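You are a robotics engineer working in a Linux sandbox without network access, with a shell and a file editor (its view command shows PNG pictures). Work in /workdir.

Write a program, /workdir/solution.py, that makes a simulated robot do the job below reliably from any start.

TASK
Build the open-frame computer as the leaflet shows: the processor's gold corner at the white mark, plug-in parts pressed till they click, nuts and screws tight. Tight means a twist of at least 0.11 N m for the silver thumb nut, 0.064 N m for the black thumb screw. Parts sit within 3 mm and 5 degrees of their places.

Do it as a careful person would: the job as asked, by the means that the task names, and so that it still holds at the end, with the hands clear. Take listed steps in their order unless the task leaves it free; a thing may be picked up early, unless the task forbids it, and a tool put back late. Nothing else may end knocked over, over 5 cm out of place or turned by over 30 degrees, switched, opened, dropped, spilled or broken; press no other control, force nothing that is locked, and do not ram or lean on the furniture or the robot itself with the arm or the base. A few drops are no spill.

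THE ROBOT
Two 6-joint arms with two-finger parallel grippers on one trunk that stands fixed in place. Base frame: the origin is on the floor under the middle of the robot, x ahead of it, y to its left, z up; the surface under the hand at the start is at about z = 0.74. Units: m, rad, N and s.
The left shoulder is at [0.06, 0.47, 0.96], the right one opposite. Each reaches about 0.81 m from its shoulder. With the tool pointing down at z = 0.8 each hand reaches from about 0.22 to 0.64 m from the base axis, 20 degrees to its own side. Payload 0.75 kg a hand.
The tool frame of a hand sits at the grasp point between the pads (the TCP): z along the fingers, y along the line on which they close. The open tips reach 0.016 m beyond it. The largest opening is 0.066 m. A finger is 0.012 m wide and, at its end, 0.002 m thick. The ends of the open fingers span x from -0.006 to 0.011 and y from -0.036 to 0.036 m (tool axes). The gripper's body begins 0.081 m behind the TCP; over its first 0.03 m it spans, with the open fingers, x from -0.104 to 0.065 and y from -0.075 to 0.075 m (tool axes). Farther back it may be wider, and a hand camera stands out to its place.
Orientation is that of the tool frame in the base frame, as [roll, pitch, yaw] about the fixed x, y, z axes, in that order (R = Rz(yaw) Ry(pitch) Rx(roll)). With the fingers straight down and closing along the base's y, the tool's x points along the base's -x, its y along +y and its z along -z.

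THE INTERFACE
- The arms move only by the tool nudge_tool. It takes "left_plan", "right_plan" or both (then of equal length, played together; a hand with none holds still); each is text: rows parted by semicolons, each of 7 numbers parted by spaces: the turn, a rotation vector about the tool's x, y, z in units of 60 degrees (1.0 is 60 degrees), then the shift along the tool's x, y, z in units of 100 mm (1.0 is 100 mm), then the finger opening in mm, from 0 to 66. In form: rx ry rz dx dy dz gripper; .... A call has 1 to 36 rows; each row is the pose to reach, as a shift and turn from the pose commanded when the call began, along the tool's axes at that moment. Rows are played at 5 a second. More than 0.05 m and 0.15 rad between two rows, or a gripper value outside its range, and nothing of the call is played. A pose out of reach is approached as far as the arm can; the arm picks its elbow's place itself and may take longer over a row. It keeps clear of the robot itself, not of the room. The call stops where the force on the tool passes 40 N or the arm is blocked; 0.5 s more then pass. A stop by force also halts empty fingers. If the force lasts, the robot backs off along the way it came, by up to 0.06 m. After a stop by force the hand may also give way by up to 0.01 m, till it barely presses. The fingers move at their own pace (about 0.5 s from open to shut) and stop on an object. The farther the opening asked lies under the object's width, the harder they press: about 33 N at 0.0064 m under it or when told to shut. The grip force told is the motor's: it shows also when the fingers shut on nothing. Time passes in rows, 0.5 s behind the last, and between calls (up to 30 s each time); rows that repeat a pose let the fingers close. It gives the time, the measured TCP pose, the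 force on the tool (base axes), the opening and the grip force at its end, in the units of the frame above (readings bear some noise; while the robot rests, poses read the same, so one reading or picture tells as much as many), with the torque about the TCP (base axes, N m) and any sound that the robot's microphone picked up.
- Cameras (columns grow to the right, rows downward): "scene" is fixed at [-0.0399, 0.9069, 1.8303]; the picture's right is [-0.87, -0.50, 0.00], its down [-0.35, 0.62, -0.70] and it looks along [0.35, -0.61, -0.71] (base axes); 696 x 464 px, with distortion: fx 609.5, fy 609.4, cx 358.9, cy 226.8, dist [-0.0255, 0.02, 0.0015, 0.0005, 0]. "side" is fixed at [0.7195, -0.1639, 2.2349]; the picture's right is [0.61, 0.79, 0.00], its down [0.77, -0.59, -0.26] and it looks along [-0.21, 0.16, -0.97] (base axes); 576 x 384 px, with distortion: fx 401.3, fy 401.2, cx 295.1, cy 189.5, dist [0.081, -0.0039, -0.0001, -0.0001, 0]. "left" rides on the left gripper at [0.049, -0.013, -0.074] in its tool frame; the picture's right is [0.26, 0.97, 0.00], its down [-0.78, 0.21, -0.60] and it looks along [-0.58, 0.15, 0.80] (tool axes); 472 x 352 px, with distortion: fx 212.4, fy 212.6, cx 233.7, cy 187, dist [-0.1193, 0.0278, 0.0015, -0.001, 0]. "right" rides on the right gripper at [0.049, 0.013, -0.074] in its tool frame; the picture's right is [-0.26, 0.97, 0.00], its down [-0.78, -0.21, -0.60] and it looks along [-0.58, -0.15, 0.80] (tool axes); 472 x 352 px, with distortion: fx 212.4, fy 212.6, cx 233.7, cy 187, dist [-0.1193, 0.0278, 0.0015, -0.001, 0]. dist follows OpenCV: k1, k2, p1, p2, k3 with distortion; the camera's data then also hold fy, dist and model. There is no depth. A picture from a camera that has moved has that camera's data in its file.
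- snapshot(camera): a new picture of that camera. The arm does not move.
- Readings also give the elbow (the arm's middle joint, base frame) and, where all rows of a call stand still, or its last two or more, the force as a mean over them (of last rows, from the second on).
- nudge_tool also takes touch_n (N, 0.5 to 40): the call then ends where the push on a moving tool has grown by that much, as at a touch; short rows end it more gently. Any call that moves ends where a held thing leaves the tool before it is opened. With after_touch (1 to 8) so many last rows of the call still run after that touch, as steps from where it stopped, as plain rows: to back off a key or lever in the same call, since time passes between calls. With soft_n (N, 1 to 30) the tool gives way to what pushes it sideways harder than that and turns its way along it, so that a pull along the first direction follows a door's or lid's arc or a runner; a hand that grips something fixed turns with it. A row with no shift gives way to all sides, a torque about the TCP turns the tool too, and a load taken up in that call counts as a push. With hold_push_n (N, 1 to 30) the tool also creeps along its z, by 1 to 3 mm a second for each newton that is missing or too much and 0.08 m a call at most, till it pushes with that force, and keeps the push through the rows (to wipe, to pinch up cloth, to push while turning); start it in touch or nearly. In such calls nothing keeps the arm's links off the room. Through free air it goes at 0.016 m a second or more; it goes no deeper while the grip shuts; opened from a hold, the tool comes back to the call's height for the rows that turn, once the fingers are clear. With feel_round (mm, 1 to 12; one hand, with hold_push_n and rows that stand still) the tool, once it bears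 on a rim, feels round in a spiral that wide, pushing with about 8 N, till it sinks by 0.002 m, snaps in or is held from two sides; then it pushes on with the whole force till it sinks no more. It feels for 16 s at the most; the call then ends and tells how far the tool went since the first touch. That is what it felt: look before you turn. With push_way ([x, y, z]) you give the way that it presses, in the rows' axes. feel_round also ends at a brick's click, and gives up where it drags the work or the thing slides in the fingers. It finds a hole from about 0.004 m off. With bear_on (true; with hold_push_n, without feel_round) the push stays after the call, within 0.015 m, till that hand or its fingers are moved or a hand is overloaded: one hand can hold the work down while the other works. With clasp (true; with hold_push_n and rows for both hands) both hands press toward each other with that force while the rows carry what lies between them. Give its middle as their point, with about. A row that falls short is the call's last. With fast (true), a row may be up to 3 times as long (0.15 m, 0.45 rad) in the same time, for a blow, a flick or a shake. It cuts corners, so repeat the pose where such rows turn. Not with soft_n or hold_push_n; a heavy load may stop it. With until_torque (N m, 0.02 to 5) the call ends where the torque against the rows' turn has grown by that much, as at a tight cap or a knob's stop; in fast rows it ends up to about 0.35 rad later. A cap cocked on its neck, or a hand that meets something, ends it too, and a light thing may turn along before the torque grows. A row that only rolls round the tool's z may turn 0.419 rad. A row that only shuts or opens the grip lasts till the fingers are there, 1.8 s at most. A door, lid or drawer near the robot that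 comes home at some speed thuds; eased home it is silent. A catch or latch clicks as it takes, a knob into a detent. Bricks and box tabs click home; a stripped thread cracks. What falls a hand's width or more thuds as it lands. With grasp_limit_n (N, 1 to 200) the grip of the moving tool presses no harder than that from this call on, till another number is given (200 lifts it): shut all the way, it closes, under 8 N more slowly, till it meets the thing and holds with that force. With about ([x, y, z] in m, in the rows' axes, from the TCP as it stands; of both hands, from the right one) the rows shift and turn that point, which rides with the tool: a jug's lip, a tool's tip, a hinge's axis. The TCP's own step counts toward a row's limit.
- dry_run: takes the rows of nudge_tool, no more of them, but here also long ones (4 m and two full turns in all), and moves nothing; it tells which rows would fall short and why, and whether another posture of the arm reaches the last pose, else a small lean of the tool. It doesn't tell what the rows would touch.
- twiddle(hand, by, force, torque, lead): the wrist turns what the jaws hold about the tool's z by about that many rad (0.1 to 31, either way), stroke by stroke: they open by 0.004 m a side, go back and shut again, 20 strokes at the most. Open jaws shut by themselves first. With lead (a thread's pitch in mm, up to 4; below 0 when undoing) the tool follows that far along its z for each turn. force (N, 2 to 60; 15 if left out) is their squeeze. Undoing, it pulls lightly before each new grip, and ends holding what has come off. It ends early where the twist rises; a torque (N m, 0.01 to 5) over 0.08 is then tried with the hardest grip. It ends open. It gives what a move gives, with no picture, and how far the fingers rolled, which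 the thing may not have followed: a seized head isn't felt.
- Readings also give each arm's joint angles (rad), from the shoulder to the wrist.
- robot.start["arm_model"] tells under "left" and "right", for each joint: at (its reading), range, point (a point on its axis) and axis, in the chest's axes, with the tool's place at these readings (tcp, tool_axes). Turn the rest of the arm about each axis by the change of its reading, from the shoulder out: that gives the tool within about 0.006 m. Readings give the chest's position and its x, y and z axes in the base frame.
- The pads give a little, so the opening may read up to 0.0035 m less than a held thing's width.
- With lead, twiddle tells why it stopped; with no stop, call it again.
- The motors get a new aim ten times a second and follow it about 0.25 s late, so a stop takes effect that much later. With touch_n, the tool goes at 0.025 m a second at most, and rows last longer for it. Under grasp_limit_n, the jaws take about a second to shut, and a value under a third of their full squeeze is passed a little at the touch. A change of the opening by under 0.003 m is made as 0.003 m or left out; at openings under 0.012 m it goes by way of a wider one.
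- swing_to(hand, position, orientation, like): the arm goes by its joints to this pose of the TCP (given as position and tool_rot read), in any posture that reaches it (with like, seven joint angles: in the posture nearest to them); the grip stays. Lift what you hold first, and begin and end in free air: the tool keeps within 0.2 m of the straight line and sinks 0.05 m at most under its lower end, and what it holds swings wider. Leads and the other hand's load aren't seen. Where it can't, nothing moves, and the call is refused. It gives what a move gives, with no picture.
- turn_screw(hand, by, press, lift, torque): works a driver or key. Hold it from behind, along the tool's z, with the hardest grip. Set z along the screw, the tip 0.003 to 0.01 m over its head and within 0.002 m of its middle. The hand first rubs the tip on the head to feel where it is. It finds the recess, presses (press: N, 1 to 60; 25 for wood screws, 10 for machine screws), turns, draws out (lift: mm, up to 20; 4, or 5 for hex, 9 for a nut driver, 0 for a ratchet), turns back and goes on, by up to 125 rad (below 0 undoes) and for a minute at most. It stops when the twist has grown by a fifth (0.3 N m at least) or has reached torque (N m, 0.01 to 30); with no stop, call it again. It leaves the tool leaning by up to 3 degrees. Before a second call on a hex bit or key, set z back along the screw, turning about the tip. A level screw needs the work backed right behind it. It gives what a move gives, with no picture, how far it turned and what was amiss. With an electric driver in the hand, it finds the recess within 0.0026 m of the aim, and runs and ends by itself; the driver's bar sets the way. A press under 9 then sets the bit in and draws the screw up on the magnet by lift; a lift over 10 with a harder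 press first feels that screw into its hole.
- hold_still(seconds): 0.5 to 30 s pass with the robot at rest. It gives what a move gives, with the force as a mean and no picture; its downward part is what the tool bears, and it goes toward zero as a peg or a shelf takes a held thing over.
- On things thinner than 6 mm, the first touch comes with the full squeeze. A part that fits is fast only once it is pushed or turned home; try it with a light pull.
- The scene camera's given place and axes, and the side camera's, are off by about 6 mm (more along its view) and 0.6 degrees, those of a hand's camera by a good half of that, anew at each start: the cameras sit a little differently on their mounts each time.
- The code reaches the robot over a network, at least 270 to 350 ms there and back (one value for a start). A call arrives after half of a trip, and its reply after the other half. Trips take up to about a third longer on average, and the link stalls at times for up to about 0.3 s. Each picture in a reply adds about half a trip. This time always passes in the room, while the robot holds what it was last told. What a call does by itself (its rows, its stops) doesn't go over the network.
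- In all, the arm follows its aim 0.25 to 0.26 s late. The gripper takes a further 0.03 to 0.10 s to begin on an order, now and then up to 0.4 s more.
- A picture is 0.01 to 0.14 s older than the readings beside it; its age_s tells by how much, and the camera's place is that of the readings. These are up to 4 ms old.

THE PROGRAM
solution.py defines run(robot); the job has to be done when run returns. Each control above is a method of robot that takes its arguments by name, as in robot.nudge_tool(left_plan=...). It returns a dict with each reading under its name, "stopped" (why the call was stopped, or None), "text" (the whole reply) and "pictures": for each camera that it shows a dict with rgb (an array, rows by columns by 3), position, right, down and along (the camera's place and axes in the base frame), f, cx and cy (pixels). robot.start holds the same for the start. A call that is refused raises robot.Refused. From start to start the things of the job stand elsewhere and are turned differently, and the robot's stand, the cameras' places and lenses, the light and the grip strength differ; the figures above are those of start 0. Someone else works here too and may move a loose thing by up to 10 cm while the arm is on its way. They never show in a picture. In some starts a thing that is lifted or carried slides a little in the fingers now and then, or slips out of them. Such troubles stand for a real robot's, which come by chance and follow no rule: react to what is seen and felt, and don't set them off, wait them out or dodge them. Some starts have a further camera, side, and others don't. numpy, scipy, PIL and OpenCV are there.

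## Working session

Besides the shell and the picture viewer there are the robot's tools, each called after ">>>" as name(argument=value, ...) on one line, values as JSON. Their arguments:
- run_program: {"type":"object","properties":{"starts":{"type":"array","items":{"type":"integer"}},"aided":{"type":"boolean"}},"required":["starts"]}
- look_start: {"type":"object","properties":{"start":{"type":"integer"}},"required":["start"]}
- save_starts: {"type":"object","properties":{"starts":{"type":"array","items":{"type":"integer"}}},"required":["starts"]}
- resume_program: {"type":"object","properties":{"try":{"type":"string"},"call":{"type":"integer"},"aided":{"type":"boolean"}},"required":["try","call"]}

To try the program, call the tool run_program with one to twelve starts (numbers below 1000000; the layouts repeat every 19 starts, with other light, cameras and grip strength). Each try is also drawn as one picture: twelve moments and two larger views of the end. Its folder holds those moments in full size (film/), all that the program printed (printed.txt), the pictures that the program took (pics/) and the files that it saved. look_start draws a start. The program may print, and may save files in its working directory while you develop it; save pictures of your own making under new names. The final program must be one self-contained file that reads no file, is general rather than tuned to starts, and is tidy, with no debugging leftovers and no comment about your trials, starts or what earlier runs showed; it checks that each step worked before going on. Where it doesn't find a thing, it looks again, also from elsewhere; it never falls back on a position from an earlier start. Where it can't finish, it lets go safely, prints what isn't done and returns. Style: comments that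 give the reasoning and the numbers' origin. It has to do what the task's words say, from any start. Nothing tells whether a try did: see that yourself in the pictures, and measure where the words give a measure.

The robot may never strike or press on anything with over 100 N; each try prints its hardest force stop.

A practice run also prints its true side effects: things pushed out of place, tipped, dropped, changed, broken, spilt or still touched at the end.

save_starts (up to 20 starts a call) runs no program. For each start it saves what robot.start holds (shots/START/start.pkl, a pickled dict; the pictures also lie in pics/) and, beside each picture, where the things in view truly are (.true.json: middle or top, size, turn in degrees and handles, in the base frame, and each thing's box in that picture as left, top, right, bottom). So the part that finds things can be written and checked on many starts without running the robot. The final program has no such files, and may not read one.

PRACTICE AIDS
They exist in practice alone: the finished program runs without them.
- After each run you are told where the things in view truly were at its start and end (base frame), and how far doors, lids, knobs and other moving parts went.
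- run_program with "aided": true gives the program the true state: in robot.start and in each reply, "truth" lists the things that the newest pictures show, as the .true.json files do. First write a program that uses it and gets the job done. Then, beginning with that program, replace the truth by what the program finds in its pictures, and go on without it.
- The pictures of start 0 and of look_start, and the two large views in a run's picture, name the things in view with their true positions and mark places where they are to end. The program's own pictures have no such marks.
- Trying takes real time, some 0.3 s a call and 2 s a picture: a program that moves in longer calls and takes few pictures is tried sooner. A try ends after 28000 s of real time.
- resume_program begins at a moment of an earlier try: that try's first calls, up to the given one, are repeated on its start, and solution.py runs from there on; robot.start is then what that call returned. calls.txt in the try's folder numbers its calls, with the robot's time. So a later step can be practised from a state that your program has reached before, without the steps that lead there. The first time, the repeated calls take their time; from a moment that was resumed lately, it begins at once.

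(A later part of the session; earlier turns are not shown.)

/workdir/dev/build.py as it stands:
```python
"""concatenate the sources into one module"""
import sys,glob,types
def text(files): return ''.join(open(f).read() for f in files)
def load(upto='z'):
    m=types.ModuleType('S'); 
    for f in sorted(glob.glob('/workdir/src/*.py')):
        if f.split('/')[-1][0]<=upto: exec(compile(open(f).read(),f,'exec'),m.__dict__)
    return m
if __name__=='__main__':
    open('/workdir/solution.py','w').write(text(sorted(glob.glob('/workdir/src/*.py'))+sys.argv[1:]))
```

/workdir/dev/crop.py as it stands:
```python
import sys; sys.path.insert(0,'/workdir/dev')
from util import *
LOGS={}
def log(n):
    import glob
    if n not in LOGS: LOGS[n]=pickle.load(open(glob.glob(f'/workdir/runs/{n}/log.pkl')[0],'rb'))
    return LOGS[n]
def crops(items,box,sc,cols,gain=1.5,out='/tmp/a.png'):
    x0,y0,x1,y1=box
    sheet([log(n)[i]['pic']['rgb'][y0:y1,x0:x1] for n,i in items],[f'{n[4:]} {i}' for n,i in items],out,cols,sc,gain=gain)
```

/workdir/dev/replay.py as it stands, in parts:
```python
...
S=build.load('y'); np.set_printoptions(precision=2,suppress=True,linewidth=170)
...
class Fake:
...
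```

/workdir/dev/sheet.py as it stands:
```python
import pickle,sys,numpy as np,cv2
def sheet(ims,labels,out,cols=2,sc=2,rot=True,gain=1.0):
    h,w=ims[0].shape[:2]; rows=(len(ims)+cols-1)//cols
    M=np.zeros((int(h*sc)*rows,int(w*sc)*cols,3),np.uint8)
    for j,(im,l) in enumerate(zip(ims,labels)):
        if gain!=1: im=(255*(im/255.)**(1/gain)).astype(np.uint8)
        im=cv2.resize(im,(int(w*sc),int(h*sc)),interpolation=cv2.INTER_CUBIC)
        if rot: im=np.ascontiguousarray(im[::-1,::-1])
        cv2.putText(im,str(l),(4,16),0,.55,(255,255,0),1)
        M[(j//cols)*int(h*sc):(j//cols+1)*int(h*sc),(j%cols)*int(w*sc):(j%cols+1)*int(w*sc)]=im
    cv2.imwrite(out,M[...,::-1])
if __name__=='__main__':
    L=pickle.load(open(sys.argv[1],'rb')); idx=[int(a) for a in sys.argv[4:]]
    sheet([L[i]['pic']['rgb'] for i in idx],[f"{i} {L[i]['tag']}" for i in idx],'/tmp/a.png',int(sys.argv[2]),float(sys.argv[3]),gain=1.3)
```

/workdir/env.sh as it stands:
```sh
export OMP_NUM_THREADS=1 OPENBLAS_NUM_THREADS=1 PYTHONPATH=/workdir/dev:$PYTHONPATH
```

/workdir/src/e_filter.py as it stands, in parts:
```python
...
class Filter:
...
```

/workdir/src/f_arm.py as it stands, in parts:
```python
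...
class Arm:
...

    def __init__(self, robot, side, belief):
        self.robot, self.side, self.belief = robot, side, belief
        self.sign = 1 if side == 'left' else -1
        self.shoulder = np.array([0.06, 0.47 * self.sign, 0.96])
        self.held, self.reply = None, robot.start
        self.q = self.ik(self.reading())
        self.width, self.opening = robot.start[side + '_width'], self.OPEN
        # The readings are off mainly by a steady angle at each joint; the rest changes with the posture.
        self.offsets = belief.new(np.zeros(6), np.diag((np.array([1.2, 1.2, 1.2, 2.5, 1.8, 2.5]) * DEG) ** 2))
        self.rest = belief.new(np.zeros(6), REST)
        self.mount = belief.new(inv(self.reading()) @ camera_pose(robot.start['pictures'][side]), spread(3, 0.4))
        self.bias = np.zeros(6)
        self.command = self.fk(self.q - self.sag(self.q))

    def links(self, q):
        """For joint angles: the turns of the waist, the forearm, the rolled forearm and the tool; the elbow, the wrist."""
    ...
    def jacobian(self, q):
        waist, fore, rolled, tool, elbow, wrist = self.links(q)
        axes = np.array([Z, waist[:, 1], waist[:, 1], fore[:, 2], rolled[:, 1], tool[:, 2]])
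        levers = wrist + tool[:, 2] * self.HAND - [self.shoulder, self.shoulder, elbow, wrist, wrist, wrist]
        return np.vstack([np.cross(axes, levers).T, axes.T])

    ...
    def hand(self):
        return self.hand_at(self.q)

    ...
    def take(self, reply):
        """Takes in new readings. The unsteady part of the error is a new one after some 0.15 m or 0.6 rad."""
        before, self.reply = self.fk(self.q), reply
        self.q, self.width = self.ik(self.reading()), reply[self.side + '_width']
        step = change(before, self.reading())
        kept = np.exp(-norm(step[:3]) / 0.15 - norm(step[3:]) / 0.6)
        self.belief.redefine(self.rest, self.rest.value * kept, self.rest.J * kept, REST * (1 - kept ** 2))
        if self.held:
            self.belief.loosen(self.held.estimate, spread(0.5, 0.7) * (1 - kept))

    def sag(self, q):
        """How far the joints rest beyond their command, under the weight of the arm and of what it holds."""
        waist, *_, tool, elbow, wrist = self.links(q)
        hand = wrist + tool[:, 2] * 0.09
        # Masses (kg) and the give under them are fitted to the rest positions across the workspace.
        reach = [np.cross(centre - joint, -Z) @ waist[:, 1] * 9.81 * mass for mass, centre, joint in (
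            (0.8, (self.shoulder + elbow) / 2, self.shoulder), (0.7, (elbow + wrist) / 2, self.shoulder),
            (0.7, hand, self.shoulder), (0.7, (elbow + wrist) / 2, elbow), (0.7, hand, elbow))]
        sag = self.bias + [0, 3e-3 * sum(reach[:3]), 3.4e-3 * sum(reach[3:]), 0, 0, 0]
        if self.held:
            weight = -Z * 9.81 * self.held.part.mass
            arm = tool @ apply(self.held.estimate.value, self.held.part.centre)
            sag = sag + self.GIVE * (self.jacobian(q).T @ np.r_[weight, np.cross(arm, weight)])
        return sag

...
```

>>> run_program(starts=[3,10,11,12,13,14,15,16,17,18])

```text
start 3: the program ran to its end; ended at 51 s after 27 calls; force stops 0; side effects: none; picture: runs/011_start3/film.png
truly, at the start (base frame, m): processor middle [0.297, 0.425, 0.756], turned -90.0 degrees; red socket frame middle [0.362, -0.205, 0.757], turned -90.0 degrees; cooler fan middle [0.422, 0.42, 0.792], turned -90.0 degrees; silver thumb nut middle [0.271, -0.159, 0.753], turned -69.0 degrees; silver thumb nut middle [0.299, -0.207, 0.753], turned 61.0 degrees; gold heat shield middle [0.357, 0.425, 0.752], turned -90.0 degrees; memory module middle [0.362, 0.33, 0.765], turned -90.0 degrees; memory module middle [0.362, 0.282, 0.765], turned -90.0 degrees; tower cooler middle [0.563, 0.471, 0.778], turned -27.0 degrees; sound card middle [0.439, -0.278, 0.8], turned -90.0 degrees; graphics card middle [0.592, -0.281, 0.763], turned 112.0 degrees; black thumb screw middle [0.31, -0.247, 0.753], turned -43.0 degrees; black thumb screw middle [0.297, -0.332, 0.759], turned -90.0 degrees; purple system disk middle [0.512, 0.295, 0.796], turned -90.0 degrees; card holder middle [0.412, -0.25, 0.761], turned -90.0 degrees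; open computer frame middle [0.407, 0.06, 0.801], turned -90.0 degrees
truly, at the end (base frame, m): processor middle [0.297, 0.425, 0.756], turned -90.0 degrees; red socket frame middle [0.362, -0.205, 0.757], turned -90.0 degrees; cooler fan middle [0.422, 0.42, 0.792], turned -90.0 degrees; silver thumb nut middle [0.271, -0.159, 0.753], turned -69.0 degrees; silver thumb nut middle [0.299, -0.207, 0.753], turned 61.0 degrees; gold heat shield middle [0.357, 0.425, 0.752], turned -90.0 degrees; memory module middle [0.362, 0.33, 0.765], turned -90.0 degrees; memory module middle [0.362, 0.282, 0.765], turned -90.0 degrees; tower cooler middle [0.563, 0.471, 0.778], turned -27.0 degrees; sound card middle [0.439, -0.278, 0.8], turned -90.0 degrees; graphics card middle [0.592, -0.281, 0.763], turned 112.0 degrees; black thumb screw middle [0.31, -0.247, 0.753], turned -43.0 degrees; black thumb screw middle [0.297, -0.332, 0.759], turned -90.0 degrees; purple system disk middle [0.512, 0.295, 0.796], turned -90.0 degrees; card holder middle [0.412, -0.25, 0.761], turned -90.0 degrees; memory holder middle [0.412, 0.37, 0.754], turned -90.0 degrees
t 50.7

start 10: the program ran to its end; ended at 50 s after 27 calls; force stops 0; side effects: none; picture: runs/011_start10/film.png
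truly, at the start (base frame, m): processor middle [0.297, 0.375, 0.756], turned -90.0 degrees; red socket frame middle [0.362, -0.255, 0.757], turned -90.0 degrees; cooler fan middle [0.6, 0.421, 0.786], turned 121.0 degrees; silver thumb nut middle [0.309, -0.215, 0.753], turned -172.0 degrees; silver thumb nut middle [0.25, -0.281, 0.749], turned -86.0 degrees; gold heat shield middle [0.357, 0.375, 0.752], turned -90.0 degrees; memory module middle [0.362, 0.28, 0.765], turned -90.0 degrees; memory module middle [0.362, 0.232, 0.765], turned -90.0 degrees; tower cooler middle [0.512, 0.37, 0.807], turned -90.0 degrees; sound card middle [0.439, -0.328, 0.8], turned -90.0 degrees; graphics card middle [0.517, -0.299, 0.8], turned -90.0 degrees; black thumb screw middle [0.297, -0.33, 0.759], turned -90.0 degrees; black thumb screw middle [0.27, -0.363, 0.753], turned 65.0 degrees; purple system disk middle [0.512, 0.245, 0.796], turned -90.0 degrees; open computer frame middle [0.407, 0.01, 0.801], turned -90.0 degrees; card holder middle [0.412, -0.3, 0.761], turned -90.0 degrees
truly, at the end (base frame, m): processor middle [0.297, 0.375, 0.756], turned -90.0 degrees; red socket frame middle [0.362, -0.255, 0.757], turned -90.0 degrees; cooler fan middle [0.6, 0.421, 0.786], turned 121.0 degrees; silver thumb nut middle [0.309, -0.215, 0.753], turned -172.0 degrees; silver thumb nut middle [0.25, -0.281, 0.749], turned -86.0 degrees; gold heat shield middle [0.357, 0.375, 0.752], turned -90.0 degrees; memory module middle [0.362, 0.28, 0.765], turned -90.0 degrees; memory module middle [0.362, 0.232, 0.765], turned -90.0 degrees; tower cooler middle [0.512, 0.37, 0.807], turned -90.0 degrees; sound card middle [0.439, -0.328, 0.8], turned -90.0 degrees; graphics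 card middle [0.517, -0.299, 0.8], turned -90.0 degrees; black thumb screw middle [0.297, -0.33, 0.759], turned -90.0 degrees; black thumb screw middle [0.27, -0.363, 0.753], turned 65.0 degrees; purple system disk middle [0.512, 0.245, 0.796], turned -90.0 degrees; memory holder middle [0.412, 0.32, 0.754], turned -90.0 degrees; card holder middle [0.412, -0.3, 0.761], turned -90.0 degrees
t 49.9

start 11: the program ran to its end; ended at 51 s after 27 calls; force stops 0; side effects: none; picture: runs/011_start11/film.png
truly, at the start (base frame, m): processor middle [0.279, 0.394, 0.756], turned -94.0 degrees; red socket frame middle [0.362, -0.255, 0.757], turned -90.0 degrees; cooler fan middle [0.404, 0.38, 0.792], turned -94.0 degrees; silver thumb nut middle [0.272, -0.24, 0.753], turned 107.0 degrees; silver thumb nut middle [0.305, -0.277, 0.753], turned 140.0 degrees; gold heat shield middle [0.339, 0.39, 0.752], turned -94.0 degrees; memory module middle [0.338, 0.294, 0.765], turned -94.0 degrees; memory module middle [0.334, 0.247, 0.765], turned -94.0 degrees; tower cooler middle [0.584, 0.36, 0.778], turned -129.0 degrees; sound card middle [0.439, -0.328, 0.8], turned -90.0 degrees; graphics card middle [0.517, -0.299, 0.8], turned -90.0 degrees; black thumb screw middle [0.233, -0.319, 0.747], turned 24.0 degrees; black thumb screw middle [0.26, -0.387, 0.753], turned 69.0 degrees; purple system disk middle [0.485, 0.249, 0.796], turned -94.0 degrees; open computer frame middle [0.407, 0.01, 0.801], turned -90.0 degrees; card holder middle [0.412, -0.3, 0.761], turned -90.0 degrees
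truly, at the end (base frame, m): processor middle [0.279, 0.394, 0.756], turned -94.0 degrees; red socket frame middle [0.362, -0.255, 0.757], turned -90.0 degrees; cooler fan middle [0.404, 0.38, 0.792], turned -94.0 degrees; silver thumb nut middle [0.272, -0.24, 0.753], turned 107.0 degrees; silver thumb nut middle [0.305, -0.277, 0.753], turned 140.0 degrees; gold heat shield middle [0.339, 0.39, 0.752], turned -94.0 degrees; memory module middle [0.338, 0.294, 0.765], turned -94.0 degrees; memory module middle [0.334, 0.247, 0.765], turned -94.0 degrees; tower cooler middle [0.584, 0.36, 0.778], turned -129.0 degrees; sound card middle [0.439, -0.328, 0.8], turned -90.0 degrees; graphics card middle [0.517, -0.299, 0.8], turned -90.0 degrees; black thumb screw middle [0.233, -0.319, 0.747], turned 24.0 degrees; black thumb screw middle [0.26, -0.387, 0.753], turned 69.0 degrees; purple system disk middle [0.485, 0.249, 0.796], turned -94.0 degrees; memory holder middle [0.39, 0.331, 0.754], turned -94.0 degrees; card holder middle [0.412, -0.3, 0.761], turned -90.0 degrees
t 50.8

start 12: the program ran to its end; ended at 50 s after 27 calls; force stops 0; side effects: none; picture: runs/011_start12/film.png
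truly, at the start (base frame, m): processor middle [0.29, 0.376, 0.756], turned -87.0 degrees; red socket frame middle [0.362, -0.255, 0.757], turned -90.0 degrees; cooler fan middle [0.415, 0.376, 0.792], turned -87.0 degrees; silver thumb nut middle [0.304, -0.227, 0.753], turned -179.0 degrees; silver thumb nut middle [0.274, -0.273, 0.753], turned 25.0 degrees; gold heat shield middle [0.35, 0.378, 0.752], turned -87.0 degrees; memory module middle [0.36, 0.284, 0.765], turned -87.0 degrees; memory module middle [0.362, 0.236, 0.765], turned -87.0 degrees; tower cooler middle [0.579, 0.386, 0.78], turned -156.0 degrees; sound card middle [0.439, -0.328, 0.8], turned -90.0 degrees; graphics card middle [0.56, -0.239, 0.786], turned 27.0 degrees; black thumb screw middle [0.297, -0.33, 0.759], turned -90.0 degrees; black thumb screw middle [0.271, -0.359, 0.753], turned 60.0 degrees; purple system disk middle [0.511, 0.256, 0.796], turned -87.0 degrees; open computer frame middle [0.407, 0.01, 0.801], turned -90.0 degrees; memory holder middle [0.408, 0.326, 0.754], turned -87.0 degrees
truly, at the end (base frame, m): processor middle [0.29, 0.376, 0.756], turned -87.0 degrees; red socket frame middle [0.362, -0.255, 0.757], turned -90.0 degrees; cooler fan middle [0.415, 0.376, 0.792], turned -87.0 degrees; silver thumb nut middle [0.304, -0.227, 0.753], turned -179.0 degrees; silver thumb nut middle [0.274, -0.273, 0.753], turned 25.0 degrees; gold heat shield middle [0.35, 0.378, 0.752], turned -87.0 degrees; memory module middle [0.36, 0.284, 0.765], turned -87.0 degrees; memory module middle [0.362, 0.236, 0.765], turned -87.0 degrees; tower cooler middle [0.579, 0.386, 0.78], turned -156.0 degrees; sound card middle [0.439, -0.328, 0.8], turned -90.0 degrees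; graphics card middle [0.56, -0.239, 0.786], turned 27.0 degrees; black thumb screw middle [0.297, -0.33, 0.759], turned -90.0 degrees; black thumb screw middle [0.271, -0.359, 0.753], turned 60.0 degrees; purple system disk middle [0.511, 0.256, 0.796], turned -87.0 degrees; card holder middle [0.412, -0.3, 0.761], turned -90.0 degrees; memory holder middle [0.408, 0.326, 0.754], turned -87.0 degrees
t 50.0

start 13: the program ran to its end; ended at 50 s after 27 calls; force stops 0; side effects: none; picture: runs/011_start13/film.png
truly, at the start (base frame, m): processor middle [0.285, 0.389, 0.756], turned -87.0 degrees; red socket frame middle [0.362, -0.255, 0.757], turned -90.0 degrees; cooler fan middle [0.41, 0.391, 0.792], turned -87.0 degrees; silver thumb nut middle [0.292, -0.215, 0.753], turned -90.0 degrees; silver thumb nut middle [0.247, -0.255, 0.747], turned -137.0 degrees; gold heat shield middle [0.345, 0.392, 0.752], turned -87.0 degrees; memory module middle [0.355, 0.297, 0.765], turned -87.0 degrees; memory module middle [0.358, 0.249, 0.765], turned -87.0 degrees; tower cooler middle [0.593, 0.4, 0.776], turned 88.0 degrees; sound card middle [0.439, -0.328, 0.8], turned -90.0 degrees; graphics card middle [0.591, -0.262, 0.762], turned 87.0 degrees; black thumb screw middle [0.263, -0.304, 0.753], turned 63.0 degrees; black thumb screw middle [0.345, -0.397, 0.753], turned 46.0 degrees; purple system disk middle [0.507, 0.271, 0.796], turned -87.0 degrees; open computer frame middle [0.407, 0.01, 0.801], turned -90.0 degrees; card holder middle [0.412, -0.3, 0.761], turned -90.0 degrees
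truly, at the end (base frame, m): processor middle [0.285, 0.389, 0.756], turned -87.0 degrees; red socket frame middle [0.362, -0.255, 0.757], turned -90.0 degrees; cooler fan middle [0.41, 0.391, 0.792], turned -87.0 degrees; silver thumb nut middle [0.292, -0.215, 0.753], turned -90.0 degrees; silver thumb nut middle [0.247, -0.255, 0.747], turned -137.0 degrees; gold heat shield middle [0.345, 0.392, 0.752], turned -87.0 degrees; memory module middle [0.355, 0.297, 0.765], turned -87.0 degrees; memory module middle [0.358, 0.249, 0.765], turned -87.0 degrees; tower cooler middle [0.593, 0.4, 0.776], turned 88.0 degrees; sound card middle [0.439, -0.328, 0.8], turned -90.0 degrees; graphics card middle [0.591, -0.262, 0.762], turned 87.0 degrees; black thumb screw middle [0.263, -0.304, 0.753], turned 63.0 degrees; black thumb screw middle [0.345, -0.397, 0.753], turned 46.0 degrees; purple system disk middle [0.507, 0.271, 0.796], turned -87.0 degrees; memory holder middle [0.403, 0.34, 0.754], turned -87.0 degrees; card holder middle [0.412, -0.3, 0.761], turned -90.0 degrees
t 49.8

start 14: the program ran to its end; ended at 49 s after 27 calls; force stops 0; side effects: none; picture: runs/011_start14/film.png
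truly, at the start (base frame, m): processor middle [0.294, 0.448, 0.756], turned -98.0 degrees; red socket frame middle [0.362, -0.205, 0.757], turned -90.0 degrees; cooler fan middle [0.417, 0.426, 0.792], turned -98.0 degrees; silver thumb nut middle [0.278, -0.19, 0.753], turned 103.0 degrees; silver thumb nut middle [0.264, -0.242, 0.753], turned -77.0 degrees; gold heat shield middle [0.354, 0.44, 0.752], turned -98.0 degrees; memory module middle [0.345, 0.345, 0.765], turned -98.0 degrees; memory module middle [0.338, 0.298, 0.765], turned -98.0 degrees; tower cooler middle [0.55, 0.446, 0.78], turned -106.0 degrees; sound card middle [0.439, -0.278, 0.8], turned -90.0 degrees; graphics card middle [0.579, -0.249, 0.781], turned 77.0 degrees; black thumb screw middle [0.297, -0.28, 0.759], turned -90.0 degrees; black thumb screw middle [0.278, -0.32, 0.753], turned -22.0 degrees; purple system disk middle [0.489, 0.289, 0.796], turned -98.0 degrees; card holder middle [0.412, -0.25, 0.761], turned -90.0 degrees; open computer frame middle [0.407, 0.06, 0.801], turned -90.0 degrees
truly, at the end (base frame, m): processor middle [0.294, 0.448, 0.756], turned -98.0 degrees; red socket frame middle [0.362, -0.205, 0.757], turned -90.0 degrees; cooler fan middle [0.417, 0.426, 0.792], turned -98.0 degrees; silver thumb nut middle [0.278, -0.19, 0.753], turned 103.0 degrees; silver thumb nut middle [0.264, -0.242, 0.753], turned -77.0 degrees; gold heat shield middle [0.354, 0.44, 0.752], turned -98.0 degrees; memory module middle [0.345, 0.345, 0.765], turned -98.0 degrees; memory module middle [0.338, 0.298, 0.765], turned -98.0 degrees; tower cooler middle [0.55, 0.446, 0.78], turned -106.0 degrees; sound card middle [0.439, -0.278, 0.8], turned -90.0 degrees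; graphics card middle [0.579, -0.249, 0.781], turned 77.0 degrees; black thumb screw middle [0.297, -0.28, 0.759], turned -90.0 degrees; black thumb screw middle [0.278, -0.32, 0.753], turned -22.0 degrees; purple system disk middle [0.489, 0.289, 0.796], turned -98.0 degrees; card holder middle [0.412, -0.25, 0.761], turned -90.0 degrees; memory holder middle [0.4, 0.378, 0.754], turned -98.0 degrees
t 48.4

start 15: the program ran to its end; ended at 52 s after 27 calls; force stops 0; side effects: none; picture: runs/011_start15/film.png
truly, at the start (base frame, m): processor middle [0.347, 0.425, 0.756], turned -90.0 degrees; red socket frame middle [0.412, -0.205, 0.757], turned -90.0 degrees; cooler fan middle [0.472, 0.42, 0.792], turned -90.0 degrees; silver thumb nut middle [0.304, -0.13, 0.747], turned 55.0 degrees; silver thumb nut middle [0.342, -0.215, 0.753], turned -90.0 degrees; gold heat shield middle [0.407, 0.425, 0.752], turned -90.0 degrees; memory module middle [0.412, 0.33, 0.765], turned -90.0 degrees; memory module middle [0.412, 0.282, 0.765], turned -90.0 degrees; tower cooler middle [0.642, 0.466, 0.78], turned -142.0 degrees; sound card middle [0.489, -0.278, 0.8], turned -90.0 degrees; graphics card middle [0.599, -0.247, 0.765], turned 168.0 degrees; black thumb screw middle [0.304, -0.25, 0.747], turned -90.0 degrees; black thumb screw middle [0.368, -0.358, 0.753], turned 129.0 degrees; purple system disk middle [0.562, 0.295, 0.796], turned -90.0 degrees; card holder middle [0.462, -0.25, 0.761], turned -90.0 degrees; open computer frame middle [0.457, 0.06, 0.801], turned -90.0 degrees
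truly, at the end (base frame, m): processor middle [0.347, 0.425, 0.756], turned -90.0 degrees; red socket frame middle [0.412, -0.205, 0.757], turned -90.0 degrees; cooler fan middle [0.472, 0.42, 0.792], turned -90.0 degrees; silver thumb nut middle [0.304, -0.13, 0.747], turned 55.0 degrees; silver thumb nut middle [0.342, -0.215, 0.753], turned -90.0 degrees; gold heat shield middle [0.407, 0.425, 0.752], turned -90.0 degrees; memory module middle [0.412, 0.33, 0.765], turned -90.0 degrees; memory module middle [0.412, 0.282, 0.765], turned -90.0 degrees; tower cooler middle [0.642, 0.466, 0.78], turned -142.0 degrees; sound card middle [0.489, -0.278, 0.8], turned -90.0 degrees; graphics card middle [0.599, -0.247, 0.765], turned 168.0 degrees; black thumb screw middle [0.304, -0.25, 0.747], turned -90.0 degrees; black thumb screw middle [0.368, -0.358, 0.753], turned 129.0 degrees; purple system disk middle [0.562, 0.295, 0.796], turned -90.0 degrees; card holder middle [0.462, -0.25, 0.761], turned -90.0 degrees; memory holder middle [0.462, 0.37, 0.754], turned -90.0 degrees
t 51.5

start 16: the program ran to its end; ended at 50 s after 27 calls; force stops 0; side effects: none; picture: runs/011_start16/film.png
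truly, at the start (base frame, m): processor middle [0.295, 0.362, 0.756], turned -84.0 degrees; red socket frame middle [0.362, -0.255, 0.757], turned -90.0 degrees; cooler fan middle [0.42, 0.37, 0.792], turned -84.0 degrees; silver thumb nut middle [0.276, -0.216, 0.753], turned -143.0 degrees; silver thumb nut middle [0.292, -0.265, 0.753], turned -90.0 degrees; gold heat shield middle [0.354, 0.368, 0.752], turned -84.0 degrees; memory module middle [0.369, 0.274, 0.765], turned -84.0 degrees; memory module middle [0.374, 0.227, 0.765], turned -84.0 degrees; tower cooler middle [0.6, 0.35, 0.778], turned -90.0 degrees; sound card middle [0.439, -0.328, 0.8], turned -90.0 degrees; graphics card middle [0.57, -0.302, 0.764], turned 134.0 degrees; black thumb screw middle [0.297, -0.3, 0.753], turned 50.0 degrees; black thumb screw middle [0.291, -0.406, 0.753], turned 79.0 degrees; purple system disk middle [0.522, 0.255, 0.796], turned -84.0 degrees; card holder middle [0.412, -0.3, 0.761], turned -90.0 degrees; open computer frame middle [0.407, 0.01, 0.801], turned -90.0 degrees
truly, at the end (base frame, m): processor middle [0.295, 0.362, 0.756], turned -84.0 degrees; red socket frame middle [0.362, -0.255, 0.757], turned -90.0 degrees; cooler fan middle [0.42, 0.37, 0.792], turned -84.0 degrees; silver thumb nut middle [0.276, -0.216, 0.753], turned -143.0 degrees; silver thumb nut middle [0.292, -0.265, 0.753], turned -90.0 degrees; gold heat shield middle [0.354, 0.368, 0.752], turned -84.0 degrees; memory module middle [0.369, 0.274, 0.765], turned -84.0 degrees; memory module middle [0.374, 0.227, 0.765], turned -84.0 degrees; tower cooler middle [0.6, 0.35, 0.778], turned -90.0 degrees; sound card middle [0.439, -0.328, 0.8], turned -90.0 degrees; graphics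 card middle [0.57, -0.302, 0.764], turned 134.0 degrees; black thumb screw middle [0.297, -0.3, 0.753], turned 50.0 degrees; black thumb screw middle [0.291, -0.406, 0.753], turned 79.0 degrees; purple system disk middle [0.522, 0.255, 0.796], turned -84.0 degrees; memory holder middle [0.415, 0.319, 0.754], turned -84.0 degrees; card holder middle [0.412, -0.3, 0.761], turned -90.0 degrees
t 50.3

start 17: the program ran to its end; ended at 49 s after 27 calls; force stops 0; side effects: none; picture: runs/011_start17/film.png
truly, at the start (base frame, m): processor middle [0.248, 0.428, 0.756], turned -83.0 degrees; red socket frame middle [0.312, -0.205, 0.757], turned -90.0 degrees; cooler fan middle [0.373, 0.438, 0.792], turned -83.0 degrees; silver thumb nut middle [0.259, -0.199, 0.753], turned 156.0 degrees; silver thumb nut middle [0.204, -0.239, 0.748], turned 55.0 degrees; gold heat shield middle [0.308, 0.435, 0.752], turned -83.0 degrees; memory module middle [0.324, 0.341, 0.765], turned -83.0 degrees; memory module middle [0.33, 0.294, 0.765], turned -83.0 degrees; tower cooler middle [0.532, 0.429, 0.781], turned -111.0 degrees; sound card middle [0.389, -0.278, 0.8], turned -90.0 degrees; graphics card middle [0.468, -0.249, 0.8], turned -90.0 degrees; black thumb screw middle [0.227, -0.295, 0.753], turned 30.0 degrees; black thumb screw middle [0.232, -0.36, 0.753], turned -132.0 degrees; purple system disk middle [0.478, 0.325, 0.796], turned -83.0 degrees; open computer frame middle [0.357, 0.06, 0.801], turned -90.0 degrees; memory holder middle [0.369, 0.387, 0.754], turned -83.0 degrees
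truly, at the end (base frame, m): processor middle [0.248, 0.428, 0.756], turned -83.0 degrees; red socket frame middle [0.312, -0.205, 0.757], turned -90.0 degrees; cooler fan middle [0.373, 0.438, 0.792], turned -83.0 degrees; silver thumb nut middle [0.259, -0.199, 0.753], turned 156.0 degrees; silver thumb nut middle [0.204, -0.239, 0.748], turned 55.0 degrees; gold heat shield middle [0.308, 0.435, 0.752], turned -83.0 degrees; memory module middle [0.324, 0.341, 0.765], turned -83.0 degrees; memory module middle [0.33, 0.294, 0.765], turned -83.0 degrees; tower cooler middle [0.532, 0.429, 0.781], turned -111.0 degrees; sound card middle [0.389, -0.278, 0.8], turned -90.0 degrees; graphics card middle [0.468, -0.249, 0.8], turned -90.0 degrees; black thumb screw middle [0.227, -0.295, 0.753], turned 30.0 degrees; black thumb screw middle [0.232, -0.36, 0.753], turned -132.0 degrees; purple system disk middle [0.478, 0.325, 0.796], turned -83.0 degrees; card holder middle [0.362, -0.25, 0.761], turned -90.0 degrees; memory holder middle [0.369, 0.387, 0.754], turned -83.0 degrees
t 49.1

start 18: the program ran to its end; ended at 51 s after 27 calls; force stops 0; side effects: none; picture: runs/011_start18/film.png
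truly, at the start (base frame, m): processor middle [0.247, 0.425, 0.756], turned -90.0 degrees; red socket frame middle [0.317, -0.204, 0.757], turned -91.0 degrees; cooler fan middle [0.372, 0.42, 0.792], turned -90.0 degrees; silver thumb nut middle [0.236, -0.12, 0.749], turned 3.0 degrees; silver thumb nut middle [0.239, -0.177, 0.753], turned 43.0 degrees; gold heat shield middle [0.307, 0.425, 0.752], turned -90.0 degrees; memory module middle [0.312, 0.33, 0.765], turned -90.0 degrees; memory module middle [0.312, 0.282, 0.765], turned -90.0 degrees; tower cooler middle [0.537, 0.453, 0.781], turned 0.0 degrees; sound card middle [0.393, -0.279, 0.8], turned -91.0 degrees; graphics card middle [0.472, -0.252, 0.8], turned -91.0 degrees; black thumb screw middle [0.221, -0.256, 0.753], turned -168.0 degrees; black thumb screw middle [0.221, -0.301, 0.753], turned -167.0 degrees; purple system disk middle [0.462, 0.295, 0.796], turned -90.0 degrees; open computer frame middle [0.357, 0.06, 0.801], turned -90.0 degrees; memory holder middle [0.362, 0.37, 0.754], turned -90.0 degrees
truly, at the end (base frame, m): processor middle [0.247, 0.425, 0.756], turned -90.0 degrees; red socket frame middle [0.317, -0.204, 0.757], turned -91.0 degrees; cooler fan middle [0.372, 0.42, 0.792], turned -90.0 degrees; silver thumb nut middle [0.236, -0.12, 0.749], turned 3.0 degrees; silver thumb nut middle [0.239, -0.177, 0.753], turned 43.0 degrees; gold heat shield middle [0.307, 0.425, 0.752], turned -90.0 degrees; memory module middle [0.312, 0.33, 0.765], turned -90.0 degrees; memory module middle [0.312, 0.282, 0.765], turned -90.0 degrees; tower cooler middle [0.537, 0.453, 0.781], turned 0.0 degrees; sound card middle [0.393, -0.279, 0.8], turned -91.0 degrees; graphics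 card middle [0.472, -0.252, 0.8], turned -91.0 degrees; black thumb screw middle [0.221, -0.256, 0.753], turned -168.0 degrees; black thumb screw middle [0.221, -0.301, 0.753], turned -167.0 degrees; purple system disk middle [0.462, 0.295, 0.796], turned -90.0 degrees; card holder middle [0.366, -0.25, 0.761], turned -91.0 degrees; memory holder middle [0.362, 0.37, 0.754], turned -90.0 degrees
t 50.8
```

```bash
cd /workdir; . ./env.sh; cat > dev/sagfit.py <<'E'
from replay import *
D=[]
for f in sorted(glob.glob('runs/01[01]_start*/ct.pkl')):
    n=int(f.split('start')[1].split('/')[0])
    for c in pickle.load(open(f,'rb')): c['n']=n; D.append(c)
print(len(D),set(c['stop'] for c in D))
q=np.array([c['q'] for c in D]); e0=np.array([c['e0'] for c in D])*1e3; e1=np.array([c['e1'] for c in D])*1e3; sg=np.array([c['sag'] for c in D])*1e3
print('e0',e0.mean(0),e0.std(0)); print('e1',e1.mean(0),e1.std(0))
Y=e1+sg
a=q[:,1];b=q[:,1]+q[:,2]
F=Fake(0); arm=S.Arm(F,'left',S.Filter())
w,fore,rolled,tool,el,wr=arm.links(q)
g=lambda v,ax:np.einsum('nd,nd->n',np.cross(v,-S.Z),ax)
up=(el-arm.shoulder); fo=wr-el; tz=tool[...,2]; tx=tool[...,0]; ty=tool[...,1]
feats={1:[g(up,w[...,1]),g(fo,w[...,1]),g(tz,w[...,1]),g(tx,w[...,1])],2:[g(fo,w[...,1]),g(tz,w[...,1]),g(tx,w[...,1])],3:[g(tz,fore[...,2]),g(tx,fore[...,2])],4:[g(tz,rolled[...,1]),g(tx,rolled[...,1])],5:[g(tx,tz),g(ty,tz)],0:[]}
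grp=np.array([c['n']*2+(c['side']=='left') for c in D])
for j in range(6):
    A=np.c_[tuple(feats[j])+(np.ones(len(q)),)]
    c=np.linalg.lstsq(A,Y[:,j],rcond=None)[0]; r=Y[:,j]-A@c
    gm=np.array([r[grp==k].mean() for k in grp])
    print(j,c,'res',r.std().round(2),'within group',(r-gm).std().round(2),'Y sd',Y[:,j].std().round(2))
for c in D[:9]: print(c['side'],c['q'],c['e0']*1e3,c['e1']*1e3)
print(D[0]['text'])
E
python3 dev/sagfit.py
```

```text
171 {None}
e0 [ 0.24  1.29  2.02  0.06  0.27 -0.11] [3.34 3.86 4.96 3.69 4.03 4.14]
e1 [ 0.57  3.44  1.18  0.07  0.67 -0.24] [1.5  1.88 2.46 3.02 2.94 2.2 ]
0 [0.57] res 1.5 within group 1.27 Y sd 1.5
1 [54.82 46.94  2.66 -0.74 -1.65] res 1.85 within group 1.58 Y sd 2.83
2 [-0.26  3.93 -0.79 10.95] res 2.45 within group 2.12 Y sd 2.56
3 [8.46 1.18 0.35] res 1.93 within group 1.63 Y sd 3.02
4 [6.73 0.92 0.83] res 2.66 within group 2.25 Y sd 2.94
5 [-1.93 -0.29 -0.18] res 2.17 within group 1.71 Y sd 2.2
left [-0.7   0.18  1.6  -0.4   1.18 -0.78] [ 3.25  4.32 -0.04  0.03  0.44  3.81] [ 2.2   3.83  2.16  4.57 -0.43  1.56]
left [-0.37 -0.04  1.8  -0.25  1.3  -1.26] [ 3.73  7.68 -2.33  6.94  2.44 -1.69] [ 3.12  4.82  3.04  3.58 -3.32 -1.07]
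left [-0.38  0.19  1.66  0.07  1.04 -1.32] [ 1.01  4.54 -4.57  1.4  -4.13 -0.9 ] [ 1.59  2.99 -0.01 -1.56  0.44  2.01]
left [-0.5   0.03  1.94 -0.26  1.37 -1.07] [ 2.97  0.19  4.68 -2.01  1.86  4.93] [ 2.43  6.14 -0.83  3.17  0.81  0.28]
right [0.83 0.21 1.53 0.24 1.2  0.98] [ 0.46  3.3   3.75 -0.86  4.7   1.87] [-0.63  4.15  3.57 -1.94  2.56 -2.64]
right [ 0.59 -0.03  1.8   0.06  1.32  1.18] [-1.16 -1.15  6.05 -2.45  0.1   1.36] [-0.49  1.76  3.41 -1.64 -1.99  0.81]
right [ 0.38  0.19  1.66 -0.07  1.04  1.32] [-2.78  0.66  2.19  1.36 -2.44  2.53] [ 0.72  2.41  2.12 -0.01  2.49  0.91]
right [0.5  0.03 1.94 0.26 1.37 1.07] [ 2.86 -1.95  4.65  0.62 -2.63  4.13] [ 3.    3.61  1.28 -4.11  2.99 -1.98]
right [0.79 0.15 1.8  0.04 1.4  1.43] [ 4.28  2.89 -0.12 -4.51 -4.49  2.98] [ 2.45  4.17  1.63  1.2  -1.85  2.75]
t: 5.5
left_position: [0.3543, 0.1308, 0.9955]
left_tool_rot: [-2.76, -0.162, -2.973]
left_contact_force: [3.6, -1.8, -1.3]
left_wrist_torque: [-0.04, 0.02, -0.07]
left_width: 0.0659
left_grasp_force: 0.0
left_joint angles: [0.696, 0.185, 0.0, 1.606, 0.396, 1.18, 0.777]
left_elbow: [0.147, 0.397, 1.2443]
right_position: [0.321, -0.1468, 1.0055]
right_tool_rot: [-3.124, -0.014, -3.138]
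right_contact_force: [-2.0, -2.4, -0.8]
right_wrist_torque: [0.02, -0.12, -0.02]
right_width: 0.0659
right_grasp_force: 0.1
right_joint angles: [0.892, 0.215, 0.0, 1.473, 0.0, 1.477, 0.887]
right_elbow: [0.1369, -0.375, 1.2401]
left joints allow a turn about the tool's z of: [3.84, -2.269]
chest position: [0.0001, -0.0001, 0.9599]
chest axes: [[1.0, 0.0, 0.0], [0.0, 1.0, 0.0], [0.0, 0.0, 1.0]]
```

```bash
cd /workdir; . ./env.sh; python3 - <<'E'
s=open('src/f_arm.py').read()
old=s[s.index("        waist, *_, tool, elbow, wrist = self.links(q)\n        hand = wrist"):s.index("        if self.held:\n            weight")]
new='''        *_, tool, elbow, wrist = self.links(q)
        J = self.jacobian(q)
        moments = np.cross([elbow - self.shoulder, wrist - elbow, tool[:, 2]], -Z) @ J[3:]
        sag = self.bias + (self.SAG * moments).sum(0)
'''
s=s.replace(old,new).replace("sag = sag + self.GIVE * (self.jacobian(q).T @ np.r_[weight, np.cross(arm, weight)])","sag += self.GIVE * (J.T @ np.r_[weight, np.cross(arm, weight)])")
s=s.replace("    def __init__(self, robot, side, belief):","""    # Fitted to the rest positions across the workspace: each joint's sag for the upper arm, forearm and hand.
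    SAG = np.array([[0, 52, 0, 0, 0, 0], [0, 43, 37, 0, 0, 0], [0, 3, 4, 8.5, 6.7, 0]]) * 1e-3

    def __init__(self, robot, side, belief):""").replace("* 1e-3\n\n    # Fitted to","* 1e-3\n    # Fitted to")
open('src/f_arm.py','w').write(s)
E
python3 dev/sheet.py runs/010_start7/log.pkl 4 0.85 0 1 2 3 4 5 6 7 8 9 10
```

```text
(no output)
```

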